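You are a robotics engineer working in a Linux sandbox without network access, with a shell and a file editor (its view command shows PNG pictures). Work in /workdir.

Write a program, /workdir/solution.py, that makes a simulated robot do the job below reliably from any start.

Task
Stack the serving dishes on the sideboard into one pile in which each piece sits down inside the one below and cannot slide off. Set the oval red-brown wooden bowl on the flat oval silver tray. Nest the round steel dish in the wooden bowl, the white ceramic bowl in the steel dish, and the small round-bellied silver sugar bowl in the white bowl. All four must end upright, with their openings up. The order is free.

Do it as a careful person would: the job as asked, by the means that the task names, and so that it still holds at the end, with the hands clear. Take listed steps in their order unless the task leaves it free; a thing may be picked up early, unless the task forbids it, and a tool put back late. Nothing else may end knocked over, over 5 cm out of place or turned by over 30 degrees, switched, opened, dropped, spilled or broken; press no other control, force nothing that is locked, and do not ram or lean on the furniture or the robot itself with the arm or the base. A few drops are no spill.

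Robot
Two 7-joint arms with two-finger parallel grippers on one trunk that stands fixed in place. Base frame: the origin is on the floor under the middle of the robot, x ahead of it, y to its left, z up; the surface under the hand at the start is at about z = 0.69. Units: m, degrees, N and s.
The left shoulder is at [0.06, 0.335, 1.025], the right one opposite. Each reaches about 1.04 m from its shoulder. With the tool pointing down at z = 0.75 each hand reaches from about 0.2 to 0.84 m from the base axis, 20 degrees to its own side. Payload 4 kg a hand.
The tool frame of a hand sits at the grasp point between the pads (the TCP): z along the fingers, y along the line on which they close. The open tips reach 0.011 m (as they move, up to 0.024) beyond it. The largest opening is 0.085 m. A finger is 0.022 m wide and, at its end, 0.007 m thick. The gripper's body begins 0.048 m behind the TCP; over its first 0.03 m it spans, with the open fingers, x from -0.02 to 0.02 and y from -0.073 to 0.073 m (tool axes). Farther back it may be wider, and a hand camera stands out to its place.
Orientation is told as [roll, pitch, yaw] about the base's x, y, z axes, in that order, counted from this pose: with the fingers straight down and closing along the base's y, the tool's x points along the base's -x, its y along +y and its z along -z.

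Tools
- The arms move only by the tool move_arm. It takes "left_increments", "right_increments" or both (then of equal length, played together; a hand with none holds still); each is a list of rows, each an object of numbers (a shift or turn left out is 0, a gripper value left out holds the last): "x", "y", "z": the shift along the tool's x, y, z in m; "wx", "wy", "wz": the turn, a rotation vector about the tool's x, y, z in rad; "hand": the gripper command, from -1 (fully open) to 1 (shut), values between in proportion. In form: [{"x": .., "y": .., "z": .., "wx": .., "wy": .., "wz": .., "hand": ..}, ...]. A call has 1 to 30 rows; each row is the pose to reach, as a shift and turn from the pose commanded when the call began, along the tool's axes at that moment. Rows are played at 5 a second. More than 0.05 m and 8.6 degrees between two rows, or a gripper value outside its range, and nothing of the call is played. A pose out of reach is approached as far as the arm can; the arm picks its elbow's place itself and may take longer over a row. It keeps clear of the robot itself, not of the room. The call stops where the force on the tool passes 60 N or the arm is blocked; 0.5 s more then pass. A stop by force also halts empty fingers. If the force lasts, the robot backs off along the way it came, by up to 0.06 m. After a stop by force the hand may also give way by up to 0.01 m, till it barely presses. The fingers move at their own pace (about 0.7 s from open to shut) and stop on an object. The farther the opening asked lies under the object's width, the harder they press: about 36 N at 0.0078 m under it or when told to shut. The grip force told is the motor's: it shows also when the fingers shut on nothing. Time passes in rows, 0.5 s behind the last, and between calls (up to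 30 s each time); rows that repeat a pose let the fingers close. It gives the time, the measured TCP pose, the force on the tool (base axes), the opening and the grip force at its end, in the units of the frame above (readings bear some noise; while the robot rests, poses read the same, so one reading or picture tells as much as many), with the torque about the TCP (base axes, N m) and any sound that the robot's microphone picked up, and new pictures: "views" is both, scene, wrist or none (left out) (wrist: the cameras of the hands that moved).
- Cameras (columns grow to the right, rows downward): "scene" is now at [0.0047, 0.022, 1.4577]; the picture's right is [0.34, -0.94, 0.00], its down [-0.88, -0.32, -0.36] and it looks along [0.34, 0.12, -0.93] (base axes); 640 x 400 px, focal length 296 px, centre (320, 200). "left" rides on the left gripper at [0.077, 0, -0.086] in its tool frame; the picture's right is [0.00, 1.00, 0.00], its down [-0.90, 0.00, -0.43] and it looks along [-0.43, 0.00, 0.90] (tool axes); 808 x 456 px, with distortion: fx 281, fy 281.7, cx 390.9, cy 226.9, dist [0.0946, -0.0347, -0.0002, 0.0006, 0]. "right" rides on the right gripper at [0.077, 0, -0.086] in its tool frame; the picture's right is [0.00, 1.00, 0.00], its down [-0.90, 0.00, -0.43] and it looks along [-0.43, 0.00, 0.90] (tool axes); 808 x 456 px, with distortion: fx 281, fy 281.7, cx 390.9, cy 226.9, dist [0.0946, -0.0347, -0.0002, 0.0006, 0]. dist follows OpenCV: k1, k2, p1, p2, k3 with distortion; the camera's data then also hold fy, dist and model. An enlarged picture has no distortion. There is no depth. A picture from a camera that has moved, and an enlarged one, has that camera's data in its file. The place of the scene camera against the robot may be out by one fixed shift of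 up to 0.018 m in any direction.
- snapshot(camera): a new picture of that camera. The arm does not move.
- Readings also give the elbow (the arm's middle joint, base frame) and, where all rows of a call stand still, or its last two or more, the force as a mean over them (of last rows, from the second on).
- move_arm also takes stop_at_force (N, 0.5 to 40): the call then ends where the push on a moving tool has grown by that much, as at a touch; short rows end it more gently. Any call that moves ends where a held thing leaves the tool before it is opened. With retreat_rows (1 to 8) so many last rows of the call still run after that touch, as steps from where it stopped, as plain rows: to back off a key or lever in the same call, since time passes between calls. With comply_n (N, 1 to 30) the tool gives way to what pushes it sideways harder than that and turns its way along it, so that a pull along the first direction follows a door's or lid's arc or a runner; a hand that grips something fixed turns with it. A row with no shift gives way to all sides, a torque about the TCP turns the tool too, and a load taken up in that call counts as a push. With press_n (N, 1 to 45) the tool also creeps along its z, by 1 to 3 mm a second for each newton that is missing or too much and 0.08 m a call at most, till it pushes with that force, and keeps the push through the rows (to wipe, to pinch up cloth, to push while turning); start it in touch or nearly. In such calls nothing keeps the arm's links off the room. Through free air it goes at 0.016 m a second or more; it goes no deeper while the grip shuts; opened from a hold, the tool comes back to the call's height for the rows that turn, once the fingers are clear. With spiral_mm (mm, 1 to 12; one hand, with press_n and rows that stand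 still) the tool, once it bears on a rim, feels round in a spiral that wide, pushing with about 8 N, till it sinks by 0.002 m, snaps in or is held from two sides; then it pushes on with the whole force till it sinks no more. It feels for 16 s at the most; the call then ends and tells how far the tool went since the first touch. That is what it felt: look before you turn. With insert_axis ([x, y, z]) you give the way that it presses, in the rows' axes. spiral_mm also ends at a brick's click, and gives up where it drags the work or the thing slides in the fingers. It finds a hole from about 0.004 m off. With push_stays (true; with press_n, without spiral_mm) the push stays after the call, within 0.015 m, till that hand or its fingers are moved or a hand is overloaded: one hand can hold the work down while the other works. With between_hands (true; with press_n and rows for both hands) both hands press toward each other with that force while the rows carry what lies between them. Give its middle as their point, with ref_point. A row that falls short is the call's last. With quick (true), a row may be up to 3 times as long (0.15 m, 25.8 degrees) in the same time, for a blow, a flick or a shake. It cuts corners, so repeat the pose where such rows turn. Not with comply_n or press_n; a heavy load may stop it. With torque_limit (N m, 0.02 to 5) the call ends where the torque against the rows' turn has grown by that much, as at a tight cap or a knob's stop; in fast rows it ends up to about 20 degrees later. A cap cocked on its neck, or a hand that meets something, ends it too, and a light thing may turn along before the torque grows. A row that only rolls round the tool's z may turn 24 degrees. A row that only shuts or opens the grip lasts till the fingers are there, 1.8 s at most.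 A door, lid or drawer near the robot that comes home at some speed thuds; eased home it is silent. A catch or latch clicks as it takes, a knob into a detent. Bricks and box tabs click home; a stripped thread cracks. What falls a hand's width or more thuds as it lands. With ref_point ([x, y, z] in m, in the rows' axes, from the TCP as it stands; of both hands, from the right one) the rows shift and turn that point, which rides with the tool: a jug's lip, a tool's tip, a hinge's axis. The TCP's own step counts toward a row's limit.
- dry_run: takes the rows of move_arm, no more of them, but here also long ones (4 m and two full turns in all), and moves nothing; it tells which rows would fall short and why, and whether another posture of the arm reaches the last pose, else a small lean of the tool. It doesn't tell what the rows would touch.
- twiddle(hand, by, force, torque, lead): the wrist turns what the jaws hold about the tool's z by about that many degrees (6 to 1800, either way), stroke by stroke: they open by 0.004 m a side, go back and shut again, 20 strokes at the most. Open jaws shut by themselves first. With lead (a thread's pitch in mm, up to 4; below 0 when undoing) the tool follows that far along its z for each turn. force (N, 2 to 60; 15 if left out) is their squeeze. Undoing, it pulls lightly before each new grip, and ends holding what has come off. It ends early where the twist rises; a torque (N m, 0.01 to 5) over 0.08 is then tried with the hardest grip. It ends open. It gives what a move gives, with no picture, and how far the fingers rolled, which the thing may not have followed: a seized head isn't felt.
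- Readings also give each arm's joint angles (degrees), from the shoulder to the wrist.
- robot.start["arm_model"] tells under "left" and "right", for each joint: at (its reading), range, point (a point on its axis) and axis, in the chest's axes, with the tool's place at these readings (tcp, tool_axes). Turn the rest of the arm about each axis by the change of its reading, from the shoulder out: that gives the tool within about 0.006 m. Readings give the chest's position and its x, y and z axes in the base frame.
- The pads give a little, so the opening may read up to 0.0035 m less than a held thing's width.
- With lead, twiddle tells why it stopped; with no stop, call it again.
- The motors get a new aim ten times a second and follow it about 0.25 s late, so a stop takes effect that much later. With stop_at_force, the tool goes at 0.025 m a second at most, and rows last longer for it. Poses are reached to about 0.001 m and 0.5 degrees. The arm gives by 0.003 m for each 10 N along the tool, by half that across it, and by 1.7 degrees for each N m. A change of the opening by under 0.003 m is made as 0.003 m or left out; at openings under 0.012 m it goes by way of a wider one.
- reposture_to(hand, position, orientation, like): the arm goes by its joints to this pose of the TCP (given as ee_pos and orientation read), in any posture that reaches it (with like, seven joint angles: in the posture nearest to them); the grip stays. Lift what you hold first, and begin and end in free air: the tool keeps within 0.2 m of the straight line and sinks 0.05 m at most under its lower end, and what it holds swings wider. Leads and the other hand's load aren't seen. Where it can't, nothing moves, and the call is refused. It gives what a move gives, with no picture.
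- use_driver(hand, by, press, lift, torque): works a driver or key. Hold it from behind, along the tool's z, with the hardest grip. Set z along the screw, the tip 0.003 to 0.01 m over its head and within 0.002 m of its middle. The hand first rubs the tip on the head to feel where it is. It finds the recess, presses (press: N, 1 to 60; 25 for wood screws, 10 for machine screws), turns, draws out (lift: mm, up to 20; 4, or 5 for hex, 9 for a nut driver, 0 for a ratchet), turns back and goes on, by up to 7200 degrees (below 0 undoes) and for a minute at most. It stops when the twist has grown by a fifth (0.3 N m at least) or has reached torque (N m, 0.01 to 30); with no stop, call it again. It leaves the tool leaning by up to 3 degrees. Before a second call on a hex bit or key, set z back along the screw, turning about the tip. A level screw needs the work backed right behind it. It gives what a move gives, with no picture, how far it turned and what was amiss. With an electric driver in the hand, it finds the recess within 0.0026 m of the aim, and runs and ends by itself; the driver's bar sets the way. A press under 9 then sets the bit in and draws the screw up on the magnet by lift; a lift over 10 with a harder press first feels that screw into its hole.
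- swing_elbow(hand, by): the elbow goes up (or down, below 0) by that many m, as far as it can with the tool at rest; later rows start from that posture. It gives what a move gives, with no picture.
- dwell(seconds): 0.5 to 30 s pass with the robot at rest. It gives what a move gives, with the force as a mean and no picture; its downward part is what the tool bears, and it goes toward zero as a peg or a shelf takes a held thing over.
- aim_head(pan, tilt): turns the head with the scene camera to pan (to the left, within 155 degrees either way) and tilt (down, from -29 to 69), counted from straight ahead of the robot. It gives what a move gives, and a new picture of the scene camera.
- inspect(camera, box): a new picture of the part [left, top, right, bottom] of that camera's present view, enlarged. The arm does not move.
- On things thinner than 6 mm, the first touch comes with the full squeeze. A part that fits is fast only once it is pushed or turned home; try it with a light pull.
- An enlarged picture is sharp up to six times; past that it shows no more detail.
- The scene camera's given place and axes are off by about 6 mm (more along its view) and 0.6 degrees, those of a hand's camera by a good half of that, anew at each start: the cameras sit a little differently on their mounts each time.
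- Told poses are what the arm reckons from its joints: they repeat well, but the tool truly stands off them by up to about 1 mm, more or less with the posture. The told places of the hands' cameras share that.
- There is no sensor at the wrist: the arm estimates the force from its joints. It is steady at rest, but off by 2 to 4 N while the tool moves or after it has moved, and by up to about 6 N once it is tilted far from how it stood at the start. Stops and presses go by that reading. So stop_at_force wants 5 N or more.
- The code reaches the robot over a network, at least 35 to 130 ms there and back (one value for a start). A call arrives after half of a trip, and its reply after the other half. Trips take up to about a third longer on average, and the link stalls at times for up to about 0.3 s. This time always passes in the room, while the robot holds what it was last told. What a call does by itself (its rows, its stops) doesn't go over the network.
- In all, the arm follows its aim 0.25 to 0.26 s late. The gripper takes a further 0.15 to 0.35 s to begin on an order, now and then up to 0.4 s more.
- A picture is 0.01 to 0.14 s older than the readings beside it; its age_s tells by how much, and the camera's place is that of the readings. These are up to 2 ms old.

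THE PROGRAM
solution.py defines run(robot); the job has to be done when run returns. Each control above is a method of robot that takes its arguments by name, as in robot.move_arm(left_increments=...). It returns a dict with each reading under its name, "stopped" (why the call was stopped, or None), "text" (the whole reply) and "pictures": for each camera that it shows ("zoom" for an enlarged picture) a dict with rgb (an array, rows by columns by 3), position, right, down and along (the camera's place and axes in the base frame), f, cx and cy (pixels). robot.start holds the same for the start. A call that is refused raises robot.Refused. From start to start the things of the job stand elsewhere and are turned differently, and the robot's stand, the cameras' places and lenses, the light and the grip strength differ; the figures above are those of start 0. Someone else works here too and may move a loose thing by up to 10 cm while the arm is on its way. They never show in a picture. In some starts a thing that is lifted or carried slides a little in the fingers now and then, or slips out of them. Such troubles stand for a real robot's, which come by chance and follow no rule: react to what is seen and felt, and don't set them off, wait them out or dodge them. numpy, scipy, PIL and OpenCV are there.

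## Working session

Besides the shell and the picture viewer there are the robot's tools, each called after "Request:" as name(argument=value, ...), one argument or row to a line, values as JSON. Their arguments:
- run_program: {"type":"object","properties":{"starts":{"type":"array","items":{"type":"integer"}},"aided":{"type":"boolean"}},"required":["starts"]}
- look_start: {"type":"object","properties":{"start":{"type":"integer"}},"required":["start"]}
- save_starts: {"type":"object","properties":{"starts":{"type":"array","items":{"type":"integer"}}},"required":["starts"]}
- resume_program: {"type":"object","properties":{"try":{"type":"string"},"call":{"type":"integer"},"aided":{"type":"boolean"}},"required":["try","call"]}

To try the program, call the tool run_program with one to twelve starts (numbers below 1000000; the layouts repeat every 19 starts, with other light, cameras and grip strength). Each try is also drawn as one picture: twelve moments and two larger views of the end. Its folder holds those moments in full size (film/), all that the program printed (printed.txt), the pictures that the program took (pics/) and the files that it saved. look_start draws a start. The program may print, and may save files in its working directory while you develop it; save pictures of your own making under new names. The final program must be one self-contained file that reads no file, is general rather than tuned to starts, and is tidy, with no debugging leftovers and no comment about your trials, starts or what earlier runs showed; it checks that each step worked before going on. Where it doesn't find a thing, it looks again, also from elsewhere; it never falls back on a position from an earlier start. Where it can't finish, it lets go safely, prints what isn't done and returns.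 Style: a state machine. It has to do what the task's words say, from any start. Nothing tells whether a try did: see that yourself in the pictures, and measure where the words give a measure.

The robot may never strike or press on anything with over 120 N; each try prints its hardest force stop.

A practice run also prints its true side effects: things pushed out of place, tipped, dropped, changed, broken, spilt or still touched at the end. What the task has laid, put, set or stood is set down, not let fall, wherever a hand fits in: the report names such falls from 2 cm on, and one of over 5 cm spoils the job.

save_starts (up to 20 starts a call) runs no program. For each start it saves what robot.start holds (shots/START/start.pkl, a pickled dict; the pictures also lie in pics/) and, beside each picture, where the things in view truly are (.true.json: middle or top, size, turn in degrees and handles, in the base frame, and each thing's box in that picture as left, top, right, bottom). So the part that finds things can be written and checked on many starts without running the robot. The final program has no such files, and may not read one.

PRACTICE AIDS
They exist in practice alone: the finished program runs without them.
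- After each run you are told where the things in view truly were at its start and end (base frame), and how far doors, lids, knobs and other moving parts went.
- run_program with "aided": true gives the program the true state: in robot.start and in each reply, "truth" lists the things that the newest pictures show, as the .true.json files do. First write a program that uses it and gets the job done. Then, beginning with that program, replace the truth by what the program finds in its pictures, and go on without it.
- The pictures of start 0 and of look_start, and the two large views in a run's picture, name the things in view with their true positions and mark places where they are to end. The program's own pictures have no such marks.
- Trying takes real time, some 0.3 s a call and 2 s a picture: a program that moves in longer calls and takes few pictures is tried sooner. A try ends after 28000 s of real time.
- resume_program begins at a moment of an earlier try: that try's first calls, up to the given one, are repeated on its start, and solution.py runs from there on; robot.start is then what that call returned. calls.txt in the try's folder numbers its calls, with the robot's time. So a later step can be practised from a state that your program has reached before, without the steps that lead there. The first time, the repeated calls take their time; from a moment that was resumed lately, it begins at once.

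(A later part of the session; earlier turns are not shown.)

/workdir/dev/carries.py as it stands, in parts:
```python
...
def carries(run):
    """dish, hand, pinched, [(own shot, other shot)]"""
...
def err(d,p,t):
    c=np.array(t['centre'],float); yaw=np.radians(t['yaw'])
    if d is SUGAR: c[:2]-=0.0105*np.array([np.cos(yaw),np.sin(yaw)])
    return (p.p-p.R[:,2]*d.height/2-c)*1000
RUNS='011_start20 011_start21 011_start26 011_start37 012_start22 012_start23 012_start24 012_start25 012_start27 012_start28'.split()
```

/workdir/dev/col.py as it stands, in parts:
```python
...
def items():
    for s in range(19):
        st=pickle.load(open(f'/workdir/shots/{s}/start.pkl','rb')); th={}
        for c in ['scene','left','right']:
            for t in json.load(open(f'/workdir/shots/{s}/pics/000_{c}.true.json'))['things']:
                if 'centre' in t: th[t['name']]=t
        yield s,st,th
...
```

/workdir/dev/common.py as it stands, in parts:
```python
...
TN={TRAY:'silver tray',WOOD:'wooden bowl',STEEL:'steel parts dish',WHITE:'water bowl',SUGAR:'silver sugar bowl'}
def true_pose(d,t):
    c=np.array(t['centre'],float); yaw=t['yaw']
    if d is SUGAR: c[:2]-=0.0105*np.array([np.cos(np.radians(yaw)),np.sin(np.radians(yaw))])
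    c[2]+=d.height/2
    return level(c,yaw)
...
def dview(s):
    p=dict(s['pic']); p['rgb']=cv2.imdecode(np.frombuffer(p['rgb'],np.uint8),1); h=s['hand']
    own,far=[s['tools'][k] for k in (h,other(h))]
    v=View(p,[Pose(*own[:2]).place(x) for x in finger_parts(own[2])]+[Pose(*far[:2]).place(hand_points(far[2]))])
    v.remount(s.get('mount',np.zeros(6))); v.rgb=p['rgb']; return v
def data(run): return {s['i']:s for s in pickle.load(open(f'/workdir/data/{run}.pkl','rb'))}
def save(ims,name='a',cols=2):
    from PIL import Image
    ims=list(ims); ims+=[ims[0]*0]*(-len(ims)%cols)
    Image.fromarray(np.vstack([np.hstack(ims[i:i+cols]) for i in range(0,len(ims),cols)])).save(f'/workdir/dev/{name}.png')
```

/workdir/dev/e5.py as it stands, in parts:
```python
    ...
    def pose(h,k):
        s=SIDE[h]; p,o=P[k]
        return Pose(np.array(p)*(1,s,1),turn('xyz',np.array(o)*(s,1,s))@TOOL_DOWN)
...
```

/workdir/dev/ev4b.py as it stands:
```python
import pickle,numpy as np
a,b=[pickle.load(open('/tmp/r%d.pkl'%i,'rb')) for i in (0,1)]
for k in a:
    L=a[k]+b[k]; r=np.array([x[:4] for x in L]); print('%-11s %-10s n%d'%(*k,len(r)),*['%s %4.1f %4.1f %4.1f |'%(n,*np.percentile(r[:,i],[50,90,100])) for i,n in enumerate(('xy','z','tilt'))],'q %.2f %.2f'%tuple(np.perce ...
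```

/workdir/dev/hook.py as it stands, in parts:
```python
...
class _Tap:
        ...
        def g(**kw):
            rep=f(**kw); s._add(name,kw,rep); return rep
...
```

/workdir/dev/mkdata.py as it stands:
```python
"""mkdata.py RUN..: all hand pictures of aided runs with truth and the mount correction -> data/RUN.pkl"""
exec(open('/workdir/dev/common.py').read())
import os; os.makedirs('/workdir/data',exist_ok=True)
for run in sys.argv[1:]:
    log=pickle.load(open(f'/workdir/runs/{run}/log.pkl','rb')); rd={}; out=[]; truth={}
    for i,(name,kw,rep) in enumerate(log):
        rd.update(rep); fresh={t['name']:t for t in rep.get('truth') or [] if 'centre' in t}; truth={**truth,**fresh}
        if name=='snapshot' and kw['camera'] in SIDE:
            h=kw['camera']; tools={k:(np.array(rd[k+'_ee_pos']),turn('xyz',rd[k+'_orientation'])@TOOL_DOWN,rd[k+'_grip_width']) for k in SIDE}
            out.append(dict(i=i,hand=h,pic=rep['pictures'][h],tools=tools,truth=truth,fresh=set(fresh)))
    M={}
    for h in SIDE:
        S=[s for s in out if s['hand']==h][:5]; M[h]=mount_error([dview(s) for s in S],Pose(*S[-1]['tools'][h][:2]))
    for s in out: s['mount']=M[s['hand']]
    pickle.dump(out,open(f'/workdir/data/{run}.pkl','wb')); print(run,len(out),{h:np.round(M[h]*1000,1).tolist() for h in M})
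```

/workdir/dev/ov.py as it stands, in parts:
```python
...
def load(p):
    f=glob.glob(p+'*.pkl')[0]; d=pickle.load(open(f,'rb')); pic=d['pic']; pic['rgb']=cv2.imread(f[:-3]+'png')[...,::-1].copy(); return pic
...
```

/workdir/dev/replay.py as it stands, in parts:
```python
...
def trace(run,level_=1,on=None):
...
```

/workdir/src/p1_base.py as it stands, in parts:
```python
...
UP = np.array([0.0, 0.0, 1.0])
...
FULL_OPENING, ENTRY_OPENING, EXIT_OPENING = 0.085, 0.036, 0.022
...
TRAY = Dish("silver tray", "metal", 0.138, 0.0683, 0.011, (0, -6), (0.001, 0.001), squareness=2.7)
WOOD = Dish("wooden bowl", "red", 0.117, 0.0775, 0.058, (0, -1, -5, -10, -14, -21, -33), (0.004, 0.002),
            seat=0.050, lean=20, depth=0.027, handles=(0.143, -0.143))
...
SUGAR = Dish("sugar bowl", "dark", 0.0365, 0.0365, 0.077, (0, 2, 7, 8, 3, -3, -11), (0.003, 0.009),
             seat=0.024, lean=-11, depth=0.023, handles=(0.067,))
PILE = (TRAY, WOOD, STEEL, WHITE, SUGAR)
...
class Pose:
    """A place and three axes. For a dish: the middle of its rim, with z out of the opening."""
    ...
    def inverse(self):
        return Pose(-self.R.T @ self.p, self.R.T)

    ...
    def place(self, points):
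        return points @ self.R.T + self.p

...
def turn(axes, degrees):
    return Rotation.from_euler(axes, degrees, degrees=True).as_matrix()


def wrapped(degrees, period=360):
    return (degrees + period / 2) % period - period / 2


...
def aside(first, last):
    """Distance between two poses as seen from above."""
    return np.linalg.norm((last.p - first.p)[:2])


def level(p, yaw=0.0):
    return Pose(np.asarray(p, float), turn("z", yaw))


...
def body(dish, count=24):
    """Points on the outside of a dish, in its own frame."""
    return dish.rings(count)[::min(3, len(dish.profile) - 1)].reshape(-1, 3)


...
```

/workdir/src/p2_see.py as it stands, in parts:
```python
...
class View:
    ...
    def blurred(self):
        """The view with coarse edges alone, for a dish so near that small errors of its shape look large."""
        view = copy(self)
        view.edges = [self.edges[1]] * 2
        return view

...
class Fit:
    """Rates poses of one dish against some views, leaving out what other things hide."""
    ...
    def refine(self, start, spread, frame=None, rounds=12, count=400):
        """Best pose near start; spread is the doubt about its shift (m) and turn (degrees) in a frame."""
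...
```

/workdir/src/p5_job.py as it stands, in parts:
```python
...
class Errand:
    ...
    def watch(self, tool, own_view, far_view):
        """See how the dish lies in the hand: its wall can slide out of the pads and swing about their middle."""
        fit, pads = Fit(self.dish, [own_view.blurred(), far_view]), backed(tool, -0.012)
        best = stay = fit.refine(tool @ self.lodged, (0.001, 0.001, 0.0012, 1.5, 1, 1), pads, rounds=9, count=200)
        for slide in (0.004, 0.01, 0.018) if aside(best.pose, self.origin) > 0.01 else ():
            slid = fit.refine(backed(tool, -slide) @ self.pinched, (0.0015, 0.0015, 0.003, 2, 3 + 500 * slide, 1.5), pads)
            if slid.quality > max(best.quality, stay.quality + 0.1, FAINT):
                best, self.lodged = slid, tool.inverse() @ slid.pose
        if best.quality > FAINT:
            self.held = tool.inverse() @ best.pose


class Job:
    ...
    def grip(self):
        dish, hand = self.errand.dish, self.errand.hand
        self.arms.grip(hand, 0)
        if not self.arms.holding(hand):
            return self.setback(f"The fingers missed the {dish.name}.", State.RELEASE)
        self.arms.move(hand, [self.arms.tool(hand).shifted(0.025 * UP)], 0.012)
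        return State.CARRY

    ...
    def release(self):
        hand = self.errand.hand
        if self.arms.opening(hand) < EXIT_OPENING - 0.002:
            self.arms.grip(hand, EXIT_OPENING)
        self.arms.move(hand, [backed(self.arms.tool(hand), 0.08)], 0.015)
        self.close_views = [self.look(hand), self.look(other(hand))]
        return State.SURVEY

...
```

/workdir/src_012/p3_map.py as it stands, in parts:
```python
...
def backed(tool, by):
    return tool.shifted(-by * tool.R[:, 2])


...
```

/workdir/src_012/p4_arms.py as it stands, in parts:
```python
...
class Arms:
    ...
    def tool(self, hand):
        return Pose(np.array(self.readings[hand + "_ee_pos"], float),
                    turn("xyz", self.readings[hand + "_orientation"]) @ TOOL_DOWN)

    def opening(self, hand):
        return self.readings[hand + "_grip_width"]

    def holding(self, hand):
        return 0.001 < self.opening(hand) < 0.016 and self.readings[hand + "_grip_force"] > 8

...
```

View /workdir/runs/013_start31/film.png

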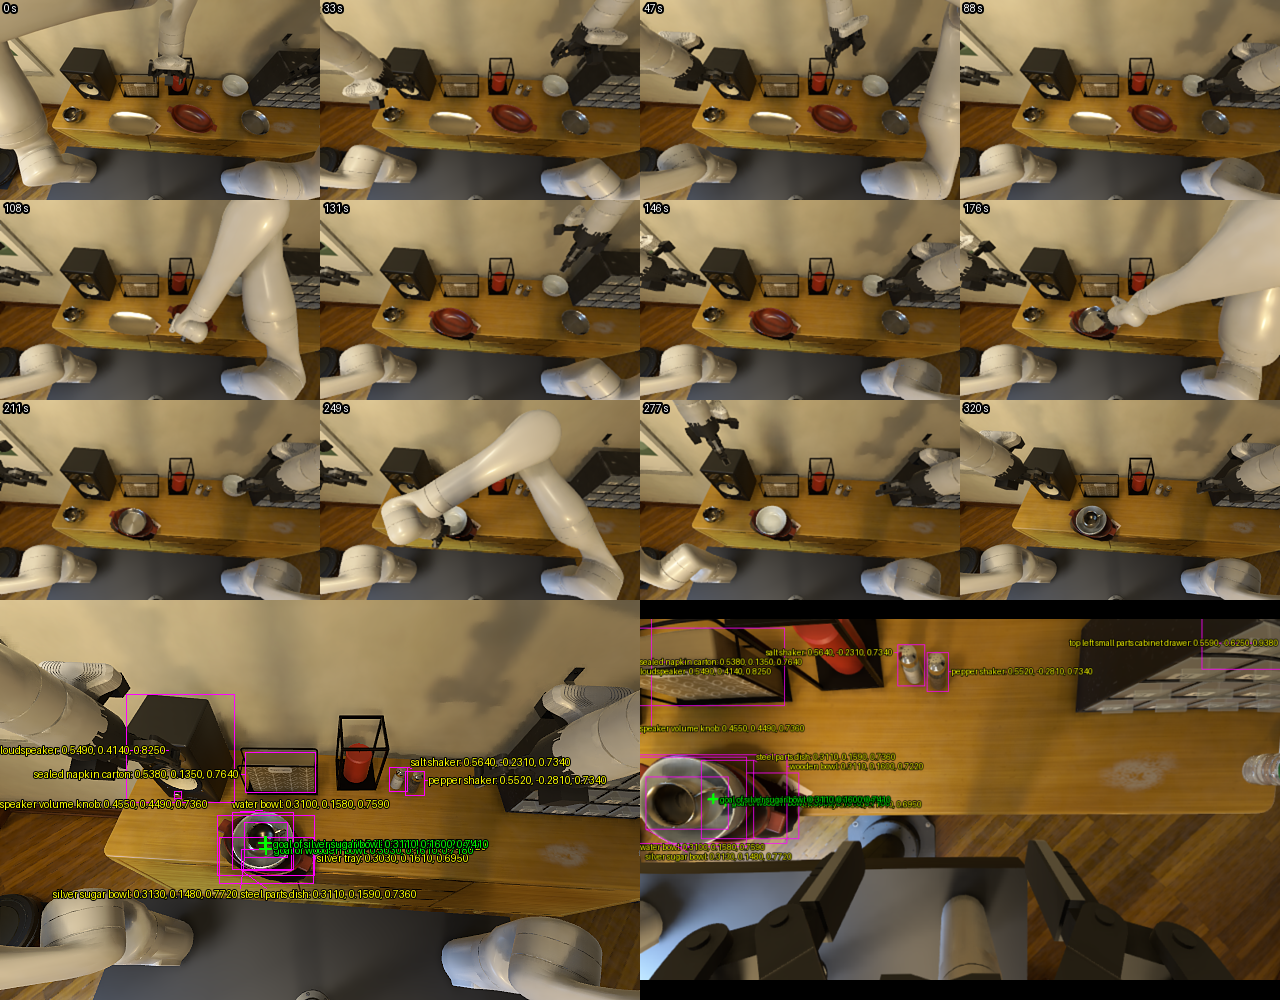

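```bash
cd /workdir; python3 - <<'E'
import pickle
log=pickle.load(open('runs/013_start31/log.pkl','rb'))
for i in (41,44,45,46):
    r=log[i][2]; print(i,{k:r[k] for k in r if k.startswith('right_') and 'joint' not in k}, r['stopped'])
E
cp solution.py /tmp/sol_hook.py
cat > solution.py <<'E'
import numpy as np
from PIL import Image
def show(tag,r):
    print(tag,r.get('right_grip_width'),r.get('right_wrist_force'),r.get('right_moment'),[(t['name'][:6],t['centre'],t['yaw'],t.get('tilt')) for t in r.get('truth',[]) if t['name'] in('silver tray','wooden bowl') and 'centre' in t])
def run(robot):
    show('start',robot.start)
    for k,w in enumerate((None,0.009,0.013,0.017,0.022)):
        if w: show(w,robot.move_arm(right_increments=[{'hand':1-2*w/0.085}]*3))
        else: show('dwell',robot.dwell(seconds=2))
        Image.fromarray(robot.snapshot(camera='right')['pictures']['right']['rgb']).save('r%d.png'%k)
        Image.fromarray(robot.snapshot(camera='left')['pictures']['left']['rgb']).save('l%d.png'%k)
E
```

```text
41 {'right_ee_pos': [0.2471, 0.1734, 0.7733], 'right_orientation': [20.8, -0.4, -94.9], 'right_wrist_force': [0.6, -0.4, -4.8], 'right_moment': [0.1, 0.16, 0.05], 'right_grip_width': 0.0048, 'right_grip_force': 21.5, 'right_elbow': [0.2447, -0.0349, 1.2611]} None
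44 {'right_ee_pos': [0.2457, 0.1741, 0.7548], 'right_orientation': [22.7, 0.0, -96.6], 'right_wrist_force': [0.0, 0.1, -3.2], 'right_moment': [-0.06, 0.09, -0.09], 'right_grip_width': 0.0048, 'right_grip_force': 21.3, 'right_elbow': [0.235, -0.0201, 1.2498]} stopped in row 11 (right hand): the force on the tool changed by as much as was asked; the commanded pose now lies on the row's line, as far along as the tool got
45 {'right_ee_pos': [0.2456, 0.1738, 0.754], 'right_orientation': [22.7, 0.0, -96.6], 'right_wrist_force': [0.0, 0.2, -2.8], 'right_mean force': [0.13, -0.06, -2.53], 'right_moment': [0.0, -0.12, -0.04], 'right_grip_width': 0.0221, 'right_grip_force': 0.4, 'right_elbow': [0.235, -0.0201, 1.2498]} None
46 {'right_ee_pos': [0.2153, 0.1771, 0.8283], 'right_orientation': [22.7, 0.0, -96.6], 'right_wrist_force': [0.5, 0.9, -2.5], 'right_moment': [-0.06, 0.02, -0.09], 'right_grip_width': 0.0221, 'right_grip_force': 0.0, 'right_elbow': [0.212, -0.042, 1.291]} None
```

Request:
resume_program(
  try="013_start31",
  call=44,
  aided=true,
)

```text
start 31: the program ran to its end; ended at 130 s after 15 calls; force stops 0; side effects: none; picture: runs/014_start31/film.png
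truly, at the start (base frame, m): wooden bowl middle [0.355, -0.168, 0.719], turned 68.0 degrees; silver tray middle [0.322, 0.167, 0.696], turned 85.0 degrees; steel parts dish middle [0.361, -0.528, 0.711], turned -3.0 degrees; wooden bowl top [0.355, -0.168, 0.698], turned 68.0 degrees; water bowl middle [0.607, -0.462, 0.719], turned -79.0 degrees; parts dish top [0.361, -0.528, 0.704], turned -3.0 degrees; silver sugar bowl middle [0.339, 0.494, 0.729], turned -67.0 degrees; water bowl top [0.607, -0.462, 0.695], turned -79.0 degrees; top left small parts cabinet drawer middle [0.559, -0.625, 0.938], slid to 0.0 (shut 0.0, open 0.125); second left small parts cabinet drawer middle [0.559, -0.625, 0.865], slid to 0.0 (shut 0.0, open 0.125); top second small parts cabinet drawer middle [0.559, -0.722, 0.938], slid to 0.0 (shut 0.0, open 0.125); second second small parts cabinet drawer middle [0.559, -0.722, 0.865], slid to 0.0 (shut 0.0, open 0.125); third left small parts cabinet drawer middle [0.559, -0.625, 0.792], slid to 0.0 (shut 0.0, open 0.125); sealed napkin carton middle [0.538, 0.135, 0.764], turned -87.0 degrees; moth sticker middle [0.315, 0.045, 0.69], its own corners [[0.31, 0.091, 0.69], [0.27, 0.033, 0.69], [0.319, -0.001, 0.69], [0.359, 0.056, 0.69]], 100% lying open; candle lantern middle [0.6, -0.097, 0.792], turned -86.0 degrees
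truly, at the end (base frame, m): wooden bowl middle [0.321, 0.168, 0.722], turned 84.0 degrees; silver tray middle [0.319, 0.168, 0.695], turned 83.0 degrees; steel parts dish middle [0.361, -0.528, 0.711], turned -3.0 degrees; wooden bowl top [0.321, 0.168, 0.701], turned 84.0 degrees; water bowl middle [0.607, -0.462, 0.719], turned -79.0 degrees; parts dish top [0.361, -0.528, 0.704], turned -3.0 degrees; silver sugar bowl middle [0.339, 0.494, 0.729], turned -67.0 degrees; water bowl top [0.607, -0.462, 0.695], turned -79.0 degrees; moth sticker middle [0.314, 0.046, 0.69], its own corners [[0.317, 0.092, 0.69], [0.268, 0.042, 0.69], [0.311, 0.0, 0.69], [0.36, 0.049, 0.69]], 100% lying open; sealed napkin carton middle [0.538, 0.135, 0.764], turned -87.0 degrees; napkin stand middle [0.538, 0.14, 0.767], turned -87.0 degrees; speaker volume knob middle [0.455, 0.449, 0.736], turned to 0.0 degrees (shut 0.0, open 270.0); loudspeaker middle [0.549, 0.414, 0.825], turned -93.0 degrees; window end sideboard door middle [0.279, 0.344, 0.446], turned to 0.0 degrees (shut 0.0, open 100.0); top sideboard drawer middle [0.418, -0.188, 0.565], slid to 0.0 (shut 0.0, open 0.3); candle lantern middle [0.6, -0.097, 0.792], turned -86.0 degrees
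truly, parts that move: top left small parts cabinet drawer slides from 0 (shut) to 125 (open) mm: 0 at the start, 0 to 0 on the way, 0 at the end; second left small parts cabinet drawer slides from 0 (shut) to 125 (open) mm: 0 at the start, 0 to 0 on the way, 0 at the end; top second small parts cabinet drawer slides from 0 (shut) to 125 (open) mm: 0 at the start, 0 to 0 on the way, 0 at the end; second second small parts cabinet drawer slides from 0 (shut) to 125 (open) mm: 0 at the start, 0 to 0 on the way, 0 at the end; third left small parts cabinet drawer slides from 0 (shut) to 125 (open) mm: 0 at the start, 0 to 0 on the way, 0 at the end; top third small parts cabinet drawer slides from 0 (shut) to 125 (open) mm: 0 at the start, 0 to 0 on the way, 0 at the end; third second small parts cabinet drawer slides from 0 (shut) to 125 (open) mm: 0 at the start, 0 to 0 on the way, 0 at the end; speaker volume knob turns from 0 (shut) to 270 (open) degrees: 0 at the start, 0 to 0 on the way, 0 at the end
start 0.0048 [0.0, 0.1, -3.2] [-0.06, 0.09, -0.09] [('wooden', [0.324, 0.163, 0.725], 84.0, 4), ('silver', [0.322, 0.167, 0.695], 85.0, 0)]
dwell 0.0048 [-0.9, -0.5, -4.8] [0.15, -0.01, 0.04] [('wooden', [0.323, 0.162, 0.724], 84.0, 4), ('silver', [0.322, 0.167, 0.696], 85.0, 0)]
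0.009 0.0099 [0.2, -0.4, -2.5] [0.08, -0.09, -0.08] [('wooden', [0.321, 0.168, 0.722], 84.0, 0), ('silver', [0.319, 0.168, 0.695], 83.0, 0)]
0.013 0.0129 [0.3, -0.5, -2.3] [0.08, -0.07, -0.08] [('wooden', [0.321, 0.168, 0.722], 84.0, 0), ('silver', [0.319, 0.168, 0.695], 83.0, 0)]
0.017 0.0168 [0.2, -0.5, -2.4] [0.1, -0.09, -0.07] [('wooden', [0.321, 0.168, 0.722], 84.0, 0), ('silver', [0.319, 0.168, 0.695], 83.0, 0)]
0.022 0.0221 [0.3, -0.5, -2.5] [0.09, -0.09, -0.08] [('wooden', [0.321, 0.168, 0.722], 84.0, 0), ('silver', [0.319, 0.168, 0.695], 83.0, 0)]
```

```bash
cd /workdir; cat > solution.py <<'E'
import numpy as np
from PIL import Image
def show(tag,r):
    print(tag,r.get('right_grip_width'),r.get('right_wrist_force'),r.get('right_moment'),[(t['name'][:6],t['centre'],t['yaw'],t.get('tilt')) for t in r.get('truth',[]) if t['name'] in('silver tray','wooden bowl') and 'centre' in t])
def run(robot):
    show('start',robot.start)
    show('open',robot.move_arm(right_increments=[{'hand':1-2*0.022/0.085}]*3))
    for k in range(3):
        show('dwell',robot.dwell(seconds=0.5))
    Image.fromarray(robot.snapshot(camera='right')['pictures']['right']['rgb']).save('r.png')
E
```

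```text
(no output)
```

Request:
resume_program(
  try="013_start31",
  call=44,
  aided=true,
)

```text
start 31: the program ran to its end; ended at 124 s after 5 calls; force stops 0; side effects: wooden bowl is still touched; picture: runs/015_start31/film.png
truly, at the start (base frame, m): wooden bowl middle [0.355, -0.168, 0.719], turned 68.0 degrees; silver tray middle [0.322, 0.167, 0.696], turned 85.0 degrees; steel parts dish middle [0.361, -0.528, 0.711], turned -3.0 degrees; wooden bowl top [0.355, -0.168, 0.698], turned 68.0 degrees; water bowl middle [0.607, -0.462, 0.719], turned -79.0 degrees; parts dish top [0.361, -0.528, 0.704], turned -3.0 degrees; silver sugar bowl middle [0.339, 0.494, 0.729], turned -67.0 degrees; water bowl top [0.607, -0.462, 0.695], turned -79.0 degrees; top left small parts cabinet drawer middle [0.559, -0.625, 0.938], slid to 0.0 (shut 0.0, open 0.125); second left small parts cabinet drawer middle [0.559, -0.625, 0.865], slid to 0.0 (shut 0.0, open 0.125); top second small parts cabinet drawer middle [0.559, -0.722, 0.938], slid to 0.0 (shut 0.0, open 0.125); second second small parts cabinet drawer middle [0.559, -0.722, 0.865], slid to 0.0 (shut 0.0, open 0.125); third left small parts cabinet drawer middle [0.559, -0.625, 0.792], slid to 0.0 (shut 0.0, open 0.125); sealed napkin carton middle [0.538, 0.135, 0.764], turned -87.0 degrees; moth sticker middle [0.315, 0.045, 0.69], its own corners [[0.31, 0.091, 0.69], [0.27, 0.033, 0.69], [0.319, -0.001, 0.69], [0.359, 0.056, 0.69]], 100% lying open; candle lantern middle [0.6, -0.097, 0.792], turned -86.0 degrees
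truly, at the end (base frame, m): wooden bowl middle [0.314, 0.158, 0.722], turned 73.0 degrees; silver tray middle [0.305, 0.163, 0.696], turned 76.0 degrees; steel parts dish middle [0.361, -0.528, 0.711], turned -3.0 degrees; wooden bowl top [0.314, 0.158, 0.701], turned 73.0 degrees; water bowl middle [0.607, -0.462, 0.719], turned -79.0 degrees; parts dish top [0.361, -0.528, 0.704], turned -3.0 degrees; silver sugar bowl middle [0.339, 0.494, 0.729], turned -67.0 degrees; water bowl top [0.607, -0.462, 0.695], turned -79.0 degrees; moth sticker middle [0.315, 0.045, 0.69], its own corners [[0.31, 0.091, 0.69], [0.27, 0.033, 0.69], [0.32, -0.001, 0.69], [0.359, 0.056, 0.69]], 100% lying open; sealed napkin carton middle [0.538, 0.135, 0.764], turned -87.0 degrees; napkin stand middle [0.538, 0.14, 0.767], turned -87.0 degrees; speaker volume knob middle [0.455, 0.449, 0.736], turned to 0.0 degrees (shut 0.0, open 270.0); loudspeaker middle [0.549, 0.414, 0.825], turned -93.0 degrees; window end sideboard door middle [0.279, 0.344, 0.446], turned to 0.0 degrees (shut 0.0, open 100.0); top sideboard drawer middle [0.418, -0.188, 0.565], slid to 0.0 (shut 0.0, open 0.3); candle lantern middle [0.6, -0.097, 0.792], turned -86.0 degrees
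truly, parts that move: top left small parts cabinet drawer slides from 0 (shut) to 125 (open) mm: 0 at the start, 0 to 0 on the way, 0 at the end; second left small parts cabinet drawer slides from 0 (shut) to 125 (open) mm: 0 at the start, 0 to 0 on the way, 0 at the end; top second small parts cabinet drawer slides from 0 (shut) to 125 (open) mm: 0 at the start, 0 to 0 on the way, 0 at the end; second second small parts cabinet drawer slides from 0 (shut) to 125 (open) mm: 0 at the start, 0 to 0 on the way, 0 at the end; third left small parts cabinet drawer slides from 0 (shut) to 125 (open) mm: 0 at the start, 0 to 0 on the way, 0 at the end; speaker volume knob turns from 0 (shut) to 270 (open) degrees: 0 at the start, 0 to 0 on the way, 0 at the end; window end sideboard door turns from 0 (shut) to 100 (open) degrees: 0 at the start, 0 to 0 on the way, 0 at the end; top sideboard drawer slides from 0 (shut) to 300 (open) mm: 0 at the start, 0 to 0 on the way, 0 at the end
start 0.0048 [0.0, 0.1, -3.2] [-0.06, 0.09, -0.09] [('wooden', [0.324, 0.163, 0.725], 84.0, 4), ('silver', [0.322, 0.167, 0.695], 85.0, 0)]
open 0.0221 [0.0, 0.2, -2.8] [0.0, -0.12, -0.04] [('wooden', [0.311, 0.159, 0.726], 70.0, 6), ('silver', [0.304, 0.164, 0.696], 75.0, 0)]
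dwell 0.0221 [-0.8, 0.5, -2.3] [0.04, -0.06, -0.06] [('wooden', [0.314, 0.158, 0.722], 73.0, 0), ('silver', [0.305, 0.164, 0.696], 76.0, 0)]
dwell 0.0221 [-0.2, 0.0, -2.7] [-0.03, -0.06, -0.06] [('wooden', [0.314, 0.158, 0.722], 73.0, 0), ('silver', [0.306, 0.163, 0.696], 76.0, 0)]
dwell 0.0221 [0.1, 0.0, -2.5] [0.01, -0.11, -0.04] [('wooden', [0.314, 0.158, 0.722], 73.0, 0), ('silver', [0.305, 0.163, 0.696], 76.0, 0)]
```

```bash
cd /workdir; cat > solution.py <<'E'
import numpy as np
from PIL import Image
def show(tag,r):
    print(tag,r.get('right_grip_width'),r.get('right_wrist_force'),r.get('right_moment'),[(t['name'][:6],t['centre'],t['yaw'],t.get('tilt')) for t in r.get('truth',[]) if t['name'] in('silver tray','wooden bowl') and 'centre' in t])
def run(robot):
    show('start',robot.start)
    show('open',robot.move_arm(right_increments=[{'hand':1-2*0.0098/0.085}]*3))
    show('open',robot.move_arm(right_increments=[{'hand':1-2*0.022/0.085}]*3))
    show('dwell',robot.dwell(seconds=0.5))
    Image.fromarray(robot.snapshot(camera='right')['pictures']['right']['rgb']).save('r.png')
E
```

```text
(no output)
```

Request:
resume_program(
  try="013_start31",
  call=44,
  aided=true,
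)

```text
start 31: the program ran to its end; ended at 123 s after 4 calls; force stops 0; side effects: none; picture: runs/016_start31/film.png
truly, at the start (base frame, m): wooden bowl middle [0.355, -0.168, 0.719], turned 68.0 degrees; silver tray middle [0.322, 0.167, 0.696], turned 85.0 degrees; steel parts dish middle [0.361, -0.528, 0.711], turned -3.0 degrees; wooden bowl top [0.355, -0.168, 0.698], turned 68.0 degrees; water bowl middle [0.607, -0.462, 0.719], turned -79.0 degrees; parts dish top [0.361, -0.528, 0.704], turned -3.0 degrees; silver sugar bowl middle [0.339, 0.494, 0.729], turned -67.0 degrees; water bowl top [0.607, -0.462, 0.695], turned -79.0 degrees; top left small parts cabinet drawer middle [0.559, -0.625, 0.938], slid to 0.0 (shut 0.0, open 0.125); second left small parts cabinet drawer middle [0.559, -0.625, 0.865], slid to 0.0 (shut 0.0, open 0.125); top second small parts cabinet drawer middle [0.559, -0.722, 0.938], slid to 0.0 (shut 0.0, open 0.125); second second small parts cabinet drawer middle [0.559, -0.722, 0.865], slid to 0.0 (shut 0.0, open 0.125); third left small parts cabinet drawer middle [0.559, -0.625, 0.792], slid to 0.0 (shut 0.0, open 0.125); sealed napkin carton middle [0.538, 0.135, 0.764], turned -87.0 degrees; moth sticker middle [0.315, 0.045, 0.69], its own corners [[0.31, 0.091, 0.69], [0.27, 0.033, 0.69], [0.319, -0.001, 0.69], [0.359, 0.056, 0.69]], 100% lying open; candle lantern middle [0.6, -0.097, 0.792], turned -86.0 degrees
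truly, at the end (base frame, m): wooden bowl middle [0.322, 0.164, 0.723], turned 82.0 degrees; silver tray middle [0.317, 0.166, 0.696], turned 82.0 degrees; steel parts dish middle [0.361, -0.528, 0.711], turned -3.0 degrees; wooden bowl top [0.322, 0.164, 0.701], turned 82.0 degrees; water bowl middle [0.607, -0.462, 0.719], turned -79.0 degrees; parts dish top [0.361, -0.528, 0.704], turned -3.0 degrees; silver sugar bowl middle [0.339, 0.494, 0.729], turned -67.0 degrees; water bowl top [0.607, -0.462, 0.695], turned -79.0 degrees; moth sticker middle [0.315, 0.044, 0.69], its own corners [[0.311, 0.09, 0.69], [0.27, 0.034, 0.69], [0.318, -0.002, 0.69], [0.36, 0.054, 0.69]], 100% lying open; sealed napkin carton middle [0.538, 0.135, 0.764], turned -87.0 degrees; napkin stand middle [0.538, 0.14, 0.767], turned -87.0 degrees; speaker volume knob middle [0.455, 0.449, 0.736], turned to 0.0 degrees (shut 0.0, open 270.0); loudspeaker middle [0.549, 0.414, 0.825], turned -93.0 degrees; window end sideboard door middle [0.279, 0.344, 0.446], turned to 0.0 degrees (shut 0.0, open 100.0); top sideboard drawer middle [0.418, -0.188, 0.565], slid to 0.0 (shut 0.0, open 0.3); candle lantern middle [0.6, -0.097, 0.792], turned -86.0 degrees
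truly, parts that move: top left small parts cabinet drawer slides from 0 (shut) to 125 (open) mm: 0 at the start, 0 to 0 on the way, 0 at the end; second left small parts cabinet drawer slides from 0 (shut) to 125 (open) mm: 0 at the start, 0 to 0 on the way, 0 at the end; top second small parts cabinet drawer slides from 0 (shut) to 125 (open) mm: 0 at the start, 0 to 0 on the way, 0 at the end; second second small parts cabinet drawer slides from 0 (shut) to 125 (open) mm: 0 at the start, 0 to 0 on the way, 0 at the end; third left small parts cabinet drawer slides from 0 (shut) to 125 (open) mm: 0 at the start, 0 to 0 on the way, 0 at the end; speaker volume knob turns from 0 (shut) to 270 (open) degrees: 0 at the start, 0 to 0 on the way, 0 at the end; window end sideboard door turns from 0 (shut) to 100 (open) degrees: 0 at the start, 0 to 0 on the way, 0 at the end; top sideboard drawer slides from 0 (shut) to 300 (open) mm: 0 at the start, 0 to 0 on the way, 0 at the end
start 0.0048 [0.0, 0.1, -3.2] [-0.06, 0.09, -0.09] [('wooden', [0.324, 0.163, 0.725], 84.0, 4), ('silver', [0.322, 0.167, 0.695], 85.0, 0)]
open 0.0099 [1.3, -0.1, -2.5] [0.01, -0.01, -0.02] [('wooden', [0.322, 0.164, 0.723], 82.0, 0), ('silver', [0.317, 0.166, 0.696], 82.0, 0)]
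open 0.0221 [1.0, 0.4, -2.3] [-0.04, -0.01, -0.09] [('wooden', [0.322, 0.164, 0.723], 82.0, 0), ('silver', [0.317, 0.166, 0.696], 82.0, 0)]
dwell 0.0221 [1.1, 0.3, -2.3] [-0.03, 0.0, -0.07] [('wooden', [0.322, 0.164, 0.723], 82.0, 0), ('silver', [0.317, 0.166, 0.696], 82.0, 0)]
```

```bash
cd /workdir; cp /tmp/sol_hook.py solution.py; cat dev/common.py; python dev/mkdata.py 013_start{29,30,31,32,33,34,35,36,38} 2>&1 | tail -3; for s in 29 38; do grep -E "CARRY|LOWER" runs/013_start$s/trace.txt | tail -4 | cut -c1-200; done
```

```text
import sys,pickle,glob,time; sys.path.insert(0,'/workdir/dev')
exec(''.join(open(f).read() for f in sorted(glob.glob('/workdir/src/p*_*.py'))))
import ov
T=pickle.load(open('/workdir/dev/truth19.pkl','rb'))
TN={TRAY:'silver tray',WOOD:'wooden bowl',STEEL:'steel parts dish',WHITE:'water bowl',SUGAR:'silver sugar bowl'}
def true_pose(d,t):
    c=np.array(t['centre'],float); yaw=t['yaw']
    if d is SUGAR: c[:2]-=0.0105*np.array([np.cos(np.radians(yaw)),np.sin(np.radians(yaw))])
    c[2]+=d.height/2
    return level(c,yaw)
def shots(run):
    """(call index, hand, picture, tool pose, opening, truth) for each hand picture of a run"""
    log=pickle.load(open(f'/workdir/runs/{run}/log.pkl','rb')); rd={}; out=[]
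    for i,(name,kw,rep) in enumerate(log):
        rd.update(rep)
        for h,p in rep['pictures'].items():
            if h in SIDE and i:
                p=dict(p); p['rgb']=cv2.imdecode(np.frombuffer(p['rgb'],np.uint8),1)
                out.append((i,h,p,Pose(np.array(rd[h+'_ee_pos']),turn('xyz',rd[h+'_orientation'])@TOOL_DOWN),rd[h+'_grip_width'],{t['name']:t for t in rep.get('truth') or [] if 'centre' in t}))
    return out
def show(v,items=(),mask=True):
    im=np.clip(np.exp(v.log)-12,0,255).astype(np.uint8)
    if mask:
        cs,_=cv2.findContours((v.clear<.5).astype(np.uint8),cv2.RETR_LIST,cv2.CHAIN_APPROX_NONE); cv2.drawContours(im,cs,-1,(0,0,255),1)
    for d,pose,col in items:
        for p in v.project(pose.place(d.rim(0,60))): cv2.circle(im,(int(p[0]*16),int(p[1]*16)),12,col,-1,cv2.LINE_AA,4)
    return im
def sweep(run,n=5):
    S=shots(run); out=[]; M={}
    for h in ('right','left'):
        vs=[mkview(p,t,w) for i,hh,p,t,w,_ in S if hh==h][:n]; M[h]=m=mount_error(vs)
        for v in vs: v.remount(m)
        out+=vs
    return out,M

def mkview(p,t,w): return View(p,[t.place(x) for x in finger_parts(w)])
def dview(s):
    p=dict(s['pic']); p['rgb']=cv2.imdecode(np.frombuffer(p['rgb'],np.uint8),1); h=s['hand']
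    own,far=[s['tools'][k] for k in (h,other(h))]
    v=View(p,[Pose(*own[:2]).place(x) for x in finger_parts(own[2])]+[Pose(*far[:2]).place(hand_points(far[2]))])
    v.remount(s.get('mount',np.zeros(6))); v.rgb=p['rgb']; return v
def data(run): return {s['i']:s for s in pickle.load(open(f'/workdir/data/{run}.pkl','rb'))}
def save(ims,name='a',cols=2):
    from PIL import Image
    ims=list(ims); ims+=[ims[0]*0]*(-len(ims)%cols)
    Image.fromarray(np.vstack([np.hstack(ims[i:i+cols]) for i in range(0,len(ims),cols)])).save(f'/workdir/dev/{name}.png')
013_start35 60 {'left': [0.1, 0.6, -3.4, -2.1, 6.4, -5.7], 'right': [-2.5, 1.9, -0.2, -5.0, 0.4, -6.2]}
013_start36 60 {'left': [-3.2, 2.5, 3.4, 0.2, 8.1, 1.2], 'right': [0.1, 3.3, 0.8, 2.9, 0.7, -4.0]}
013_start38 60 {'left': [0.1, -0.4, 0.1, 0.2, -0.8, -6.7], 'right': [2.2, 3.6, -5.8, 2.6, 5.0, -0.3]}
140 306s CARRY  HELD 0.91/1.1 e1,0,0 t2/6 y-1 lean14 pitch-0 deep24 | white 1.56/1.0 e-1,2,-1 t0/2
143 310s CARRY  HELD 0.86,0.93,0.91,0.89/1.1 e-3,1,-5 t3/4 y-1 lean10 pitch-0 deep22 | white 1.45/1.2 e-1,2,-1 t0/2
145 310s CARRY  HELD 0.82,0.92,0.93,0.65/1.1 e-1,1,-10 t4/7 y-1 lean13 pitch-3 deep16 | white 1.50/1.3 e1,-1,-1 t0/2
146 317s LOWER  w0.0100 Fz2
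111 245s LOWER  !!@111  row 17 (right hand): the force on the tool changed by as much as | w0.0053 Fz-2
136 296s CARRY  HELD 0.71/1.0 e-1,1,-1 t1/5 y-4 lean12 pitch0 deep24 | white 1.50/0.9 e1,10,-4 t0/1
138 296s CARRY  HELD 0.75,0.90,0.91,0.87/1.1 e-2,4,-10 t1/5 y-5 lean10 pitch1 deep15 | white 1.26/1.5 e0,4,-4 t0/1
139 302s LOWER  w0.0092 Fz0
```

```bash
cd /workdir; for r in runs/01[123]_*; do awk '/CHOOSE.*sugar->/{f=1} f&&/HELD/{print; exit}' $r/trace.txt | sed -E 's/.*HELD ([^|]*).*/\1/' | sed "s|^|${r:5} |"; done; for r in runs/00[89]_* runs/010_*; do [ -f $r/trace.txt ] && awk '/CHOOSE.*sugar->/{f=1} f&&/HELD/{print; exit}' $r/trace.txt | sed -E 's/.*HELD ([^|]*).*/\1/' | sed "s|^|${r:5} |"; done; grep -n "lean=" src_010/p1_base.py; python3 - <<'E'
import pickle
log=pickle.load(open('/workdir/runs/013_start38/log.pkl','rb'))
print([t for t in log[136][2]['truth'] if 'sugar' in t['name']])
E
```

```text
011_start20 0.85,0.70,0.71,0.81/1.1 e0,1,2 t3/4 y5 lean16 pitch-0 deep25 
011_start21 0.84,0.77,0.77,0.88/1.1 e-1,6,-5 t6/3 y5 lean9 pitch5 deep20 
011_start26 0.85,0.79,0.67,0.82/1.1 e1,1,0 t1/3 y-2 lean14 pitch-1 deep22 
011_start37 0.98,0.90,0.82,0.99/1.0 e0,-1,1 t2/4 y1 lean13 pitch-2 deep25 
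012_start22 0.89,0.72,0.72,0.92/1.1 e1,-1,1 t0/3 y-3 lean13 pitch-0 deep25 
012_start23 1.01,0.98,0.94,0.98/1.0 e0,-1,1 t0/2 y3 lean13 pitch-0 deep22 
012_start24 0.95,0.78,0.73,0.97/1.1 e0,0,1 t2/3 y-0 lean15 pitch-0 deep23 
012_start25 0.88,0.89,0.70,0.89/1.1 e2,8,-11 t7/4 y-6 lean7 pitch4 deep19 
012_start27 0.79,0.74,0.78,0.79/1.2 e2,9,-7 t9/4 y-3 lean9 pitch7 deep19 
012_start28 0.96,0.85,0.86,0.96/1.0 e-1,1,0 t2/4 y-0 lean14 pitch1 deep24 
013_start29 0.91/1.1 e1,0,0 t2/6 y-1 lean14 pitch-0 deep24 
013_start30 0.87/1.1 e0,1,1 t3/5 y-3 lean14 pitch-0 deep24 
013_start31 0.85/1.0 e-1,-1,-3 t2/6 y-2 lean13 pitch-0 deep23 
013_start32 0.80/1.1 e0,1,1 t0/3 y3 lean11 pitch-0 deep23 
013_start33 0.95/1.1 e-2,1,-3 t1/6 y4 lean12 pitch1 deep23 
013_start34 1.04/1.0 e-1,0,0 t4/6 y-3 lean15 pitch0 deep24 
013_start35 0.91/1.0 e-1,-2,-1 t2/5 y1 lean13 pitch-1 deep23 
013_start36 0.86/1.1 e0,2,-3 t1/6 y-3 lean12 pitch0 deep22 
013_start38 0.71/1.0 e-1,1,-1 t1/5 y-4 lean12 pitch0 deep24 
010_start19 0.85,0.97,1.02/1.0 e-2,1,1 t5/0 y-0 lean7 pitch-1 deep22 
010_start37 0.76,0.81,0.70/1.0 e-3,4,-3 t7/1 y1 lean6 pitch3 deep18 
61:            seat=0.050, lean=18, depth=0.020, handles=(0.143, -0.143))
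63:             seat=0.008, lean=13, depth=0.022)
65:             seat=0.031, lean=8, depth=0.019)
67:             seat=0.024, lean=-12, depth=0.019, handles=(0.067,))
[{'name': 'silver sugar bowl', 'centre': [0.426, 0.333, 0.848], 'size': [0.113, 0.089, 0.077], 'yaw': -147.0, 'tilt': 5, 'foot_top_z': [0.804, 0.892]}]
```

```bash
cd /workdir; sed -i 's/lean=-11/lean=-16/' src/p1_base.py; cat > dev/ev4.py <<'E'
exec(open('/workdir/dev/carries.py').read())
RUNS+=['013_start%d'%i for i in (29,30,31,32,33,34,35,36,38)]
from collections import defaultdict
def mk(margin,droop,w=1,slides=(0.004,0.010,0.018),lstay=1.5):
    def f(fit,tool,st):
        pads=backed(tool,-0.012); anchor=st.setdefault('anchor',st['pin'])
        stay=fit.refine(tool@anchor,np.array((0.001,0.001,0.0012,lstay,1,1))*w,pads,9,200)
        if st.get('n'):
            rivals=[fit.refine(backed(tool,-s)@st['pin'],(.0015,0.0015,0.003,2+droop*s,3+500*s,1.5),pads) for s in slides]
            best=max(rivals,key=lambda e:e.quality)
            if best.quality>stay.quality+margin: st['anchor']=tool.inverse()@best.pose; return best
        st['n']=1
        return stay
    return f
VS={'now':mk(.1,0),'droop400':mk(.1,400),'droop.15':mk(.15,400),'4slides':mk(.12,500,slides=(0.004,0.009,0.014,0.019))}
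res=defaultdict(list); rng=np.random.default_rng(1)
for run in RUNS[int(sys.argv[1])::2]:
    for d,h,pin,L in carries(run):
        if d is SUGAR:
            lean=np.degrees(np.arcsin(pin.R[1,2])); c=Pose(UP*0.012,np.eye(3))
            pin=min((c@Pose(np.zeros(3),turn('x',a))@c.inverse()@pin for a in np.arange(-8,8,.25)),key=lambda p:abs(abs(np.degrees(np.arcsin(p.R[1,2])))-16))
        pin=pin@Pose(rng.normal(0,.001,3)*(1,1,0),turn('z',rng.normal(0,1))); sts={k:{'pin':pin} for k in VS}
        for a,b in L:
            fit=Fit(d,[dview(a).blurred(),dview(b)]); tool=Pose(*a['tools'][h][:2]); t=a['truth'][TN[d]]
            for k,f in VS.items():
                s=f(fit,tool,sts[k]); e=err(d,s.pose,t); res[d.name,k].append((np.hypot(*e[:2]),abs(e[2]),abs(s.pose.tilt-t['tilt']),s.quality,run[-2:]+':%d'%a['i']))
            e=err(d,tool@pin,t); res[d.name,'none'].append((np.hypot(*e[:2]),abs(e[2]),abs((tool@pin).tilt-t['tilt']),0,run[-2:]+':%d'%a['i']))
pickle.dump(dict(res),open('/tmp/r%s.pkl'%sys.argv[1],'wb'))
E
time (python3 dev/ev4.py 0 & python3 dev/ev4.py 1; wait); python3 dev/ev4b.py
```

```text
wooden bowl now        n59 xy  3.2  6.0  6.8 | z  1.1  3.4  4.9 | tilt  0.6  1.4  2.8 | q 1.09 1.33 20:36 24:42
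wooden bowl droop400   n59 xy  3.1  6.3  6.8 | z  1.1  2.9  6.3 | tilt  0.6  1.6  4.9 | q 1.09 1.33 20:36 32:63
wooden bowl droop.15   n59 xy  3.3  6.0  6.8 | z  0.8  2.3  6.3 | tilt  0.6  1.8  2.8 | q 1.09 1.33 20:36 32:63
wooden bowl 4slides    n59 xy  3.1  6.0  6.8 | z  1.0  3.2  4.7 | tilt  0.6  1.4  2.8 | q 1.09 1.33 20:36 24:42
wooden bowl none       n59 xy  4.3  7.4  7.8 | z  1.5  6.4 12.5 | tilt  0.6  4.1  6.3 | q 0.00 0.00 32:60 22:42
steel dish  now        n74 xy  1.4  3.0  9.4 | z  0.5  1.7 17.0 | tilt  0.5  1.4 14.5 | q 1.01 1.39 31:76 31:76
steel dish  droop400   n74 xy  1.4  2.9  5.5 | z  0.5  1.6  3.5 | tilt  0.5  1.2  1.9 | q 1.04 1.39 32:89 27:69
steel dish  droop.15   n74 xy  1.5  3.6  6.5 | z  0.5  1.8  3.5 | tilt  0.5  1.4  2.4 | q 1.04 1.38 32:98 27:69
steel dish  4slides    n74 xy  1.4  3.4  6.5 | z  0.5  1.7  3.5 | tilt  0.5  1.2  1.9 | q 1.04 1.39 32:98 27:69
steel dish  none       n74 xy  2.7  6.1 11.6 | z  1.8  9.9 43.7 | tilt  1.1  2.7  7.7 | q 0.00 0.00 31:70 31:76
white bowl  now        n77 xy  1.4  2.6  3.2 | z  0.6  1.6  2.9 | tilt  0.5  1.1  1.8 | q 0.93 1.60 26:105 31:107
white bowl  droop400   n77 xy  1.4  2.7  3.2 | z  0.6  1.6  2.9 | tilt  0.5  1.0  1.8 | q 0.93 1.60 26:105 31:107
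white bowl  droop.15   n77 xy  1.4  2.6  3.2 | z  0.6  1.6  2.9 | tilt  0.5  1.0  1.8 | q 0.93 1.59 26:105 31:107
white bowl  4slides    n77 xy  1.4  2.6  3.2 | z  0.6  1.6  2.9 | tilt  0.5  1.0  1.8 | q 0.93 1.60 26:105 31:107
white bowl  none       n77 xy  3.4  5.3  6.3 | z  0.8  4.3  7.4 | tilt  0.4  1.2  1.9 | q 0.00 0.00 29:101 28:113
sugar bowl  now        n50 xy  1.8  3.2  6.2 | z  1.0  3.1  8.2 | tilt  1.2  2.2 12.7 | q 0.62 0.98 28:145 25:155
sugar bowl  droop400   n50 xy  1.7  2.9  5.9 | z  1.1  3.2 10.8 | tilt  1.2  2.4 10.0 | q 0.62 0.98 32:158 25:155
sugar bowl  droop.15   n50 xy  1.7  2.9  5.9 | z  1.1  3.2 10.8 | tilt  1.2  2.4 10.0 | q 0.62 0.98 32:158 25:155
sugar bowl  4slides    n50 xy  1.7  2.8  5.9 | z  1.1  3.2 10.8 | tilt  1.2  2.4 10.1 | q 0.62 0.98 32:158 25:155
sugar bowl  none       n50 xy  3.3  6.6 23.8 | z  0.9  6.7 27.5 | tilt  1.0  2.5 26.8 | q 0.00 0.00 28:145 28:148
real	3m39.244s
user	6m46.133s
sys	0m1.106s
```

```bash
cd /workdir; python3 - <<'E'
p='src/p5_job.py'; s=open(p).read()
s=s.replace('''            slid = fit.refine(backed(tool, -slide) @ self.pinched, (0.0015, 0.0015, 0.003, 2, 3 + 500 * slide, 1.5), pads)
''','''            spread = (0.0015, 0.0015, 0.003, 2 + 400 * slide, 3 + 500 * slide, 1.5)
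            slid = fit.refine(backed(tool, -slide) @ self.pinched, spread, pads)
''')
s=s.replace('''        hand = self.errand.hand
        if self.arms.opening(hand) < EXIT_OPENING - 0.002:
            self.arms.grip(hand, EXIT_OPENING)
''','''        """Loosen the grip so that the dish settles between the pads, then open it and back away."""
        hand = self.errand.hand
        if self.arms.holding(hand):
            self.arms.grip(hand, self.arms.opening(hand) + 0.005)
        if self.arms.opening(hand) < EXIT_OPENING - 0.002:
            self.arms.grip(hand, EXIT_OPENING)
''')
open(p,'w').write(s)
E
cat > dev/ev5.py <<'E'
exec(open('/workdir/dev/carries.py').read())
import re
RUNS+=['013_start%d'%i for i in (29,30,31,32,33,34,35,36,38)]
rng=np.random.default_rng(int(sys.argv[1]))
for run in RUNS[int(sys.argv[1])::2]:
    D=data(run); L=open(f'/workdir/runs/{run}/trace.txt').read().splitlines(); prev=0; out=[]
    for l in L:
        i=int(l[:3])
        if 'SURVEY' in l[:16] or 'SWEEP' in l[:16]:
            idx=[k for k in D if prev<k<=i][-4:] if 'SURVEY' in l[:16] else [k for k in D if k<=i][-7:-3]
            tr={}
            for k in D:
                if k<=i: tr.update(D[k]['truth'])
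            P={d:true_pose(d,tr[TN[d]]) for d in PILE}; V=[dview(D[k]) for k in idx]
            fit=Fit(TRAY,V,[P[d].place(body(d)) for d in PILE[1:]],'shaded')
            on=aside(P[TRAY],P[WOOD])<.04
            if on: st=level(P[TRAY].p+np.r_[rng.normal(0,.009,2),0],P[TRAY].yaw+rng.normal(0,5))
            else: st=level([*P[WOOD].p[:2],P[TRAY].p[2]],P[WOOD].yaw)
            g0=fit.refine(P[TRAY] if on else st,(.001,.001,0,0,0,1)); g=fit.refine(st,(.008,.008,0,0,0,5))
            out.append('%s%.2f>%.2f'%('+' if on else '-',g0.quality,g.quality)+('(%.0f,%.0f)'%(aside(g.pose,P[TRAY])*1e3,wrapped(g.pose.yaw-P[TRAY].yaw,180)) if on else ''))
        prev=i if 'RELEASE' not in l[:17] else prev
    print(run[-2:],*out,flush=True)
E
time (python3 dev/ev5.py 0 & python3 dev/ev5.py 1; wait)
```

```text
20 -0.40>0.62 +1.12>1.13(0,-0) +1.06>1.09(2,1) +1.10>1.11(0,0) +1.06>1.17(5,2)
21 -0.24>0.52 +1.15>1.13(1,-0) +1.01>1.04(5,-1) +1.12>1.12(0,-0) +1.17>1.26(5,1) +1.00>0.87(13,14)
26 -0.32>0.63 +1.11>1.14(2,-1) +1.03>1.09(4,-0) +1.19>1.19(2,-1) +1.14>1.24(6,-1)
37 -0.32>0.46 +1.02>1.02(1,-0) +0.84>0.92(5,1) +0.98>0.98(1,0) +0.95>0.92(6,5) +0.76>0.80(4,5) +0.87>0.86(12,-5)
22 -0.25>0.43 +1.29>1.32(2,-0) +1.28>1.29(1,-1) +1.22>1.22(3,-1) +1.22>1.29(4,-1)
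23 -0.40>0.60 +1.19>1.19(0,0) +1.21>1.21(1,0) +1.11>1.11(1,1) +1.18>1.18(0,-0)
24 -0.19>0.54 +1.24>1.27(2,1) +1.39>1.39(1,0) +1.27>1.25(2,0) +1.27>1.28(1,0) +1.36>1.38(2,-0)
25 -0.39>0.61 +1.24>1.26(2,1) +1.10>1.11(8,-3) +1.03>1.06(3,1) +1.16>1.18(2,0) +0.95>0.84(6,2)
27 -0.36>0.67 +1.26>1.27(3,0) +1.19>1.21(3,1) +1.32>1.32(2,-0) +1.31>1.38(5,0)
28 -0.35>0.45 +1.22>1.23(1,-0) +1.04>1.02(2,1) +1.13>1.13(0,-0) +1.21>1.26(4,-1)
29 -0.37>0.51 +1.12>1.12(1,-1) +1.11>1.12(0,-1) +1.14>1.16(1,-1) +1.17>1.21(3,0)
30 -0.21>0.38 +0.98>0.97(1,-0) +0.86>0.81(5,-3) +0.88>0.99(2,-2) +0.97>0.76(15,-7)
31 -0.37>0.49 +1.15>1.14(1,1) +1.00>1.01(3,-1) +0.96>0.99(2,-2) +0.75>0.87(4,-2)
32 -0.36>0.57 -0.35>0.48 +1.28>1.27(2,-1) +1.15>1.27(6,1) +1.13>1.14(1,1) +1.21>1.28(7,-1)
33 -0.24>0.52 +1.24>1.26(2,0) +1.15>1.10(7,-1) +1.18>1.16(2,-0) +1.18>1.19(2,0)
34 -0.25>0.47 +1.20>1.23(3,-1) +1.18>1.20(1,3) +1.17>1.18(2,1) +1.20>1.26(4,-1)
35 -0.50>0.63 +1.07>1.07(2,-0) +0.97>1.03(7,2) +0.95>0.82(9,8) +0.94>1.04(7,5)
36 -0.42>0.44 +1.36>1.39(4,-0) +1.23>1.25(2,0) +1.35>1.35(1,-1) +1.36>1.37(2,-0)
38 -0.52>0.51 +1.07>1.09(1,1) +1.00>1.01(1,1) +1.01>1.02(2,0) +0.99>0.97(3,1)
real	0m40.895s
user	1m18.956s
sys	0m0.945s
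```

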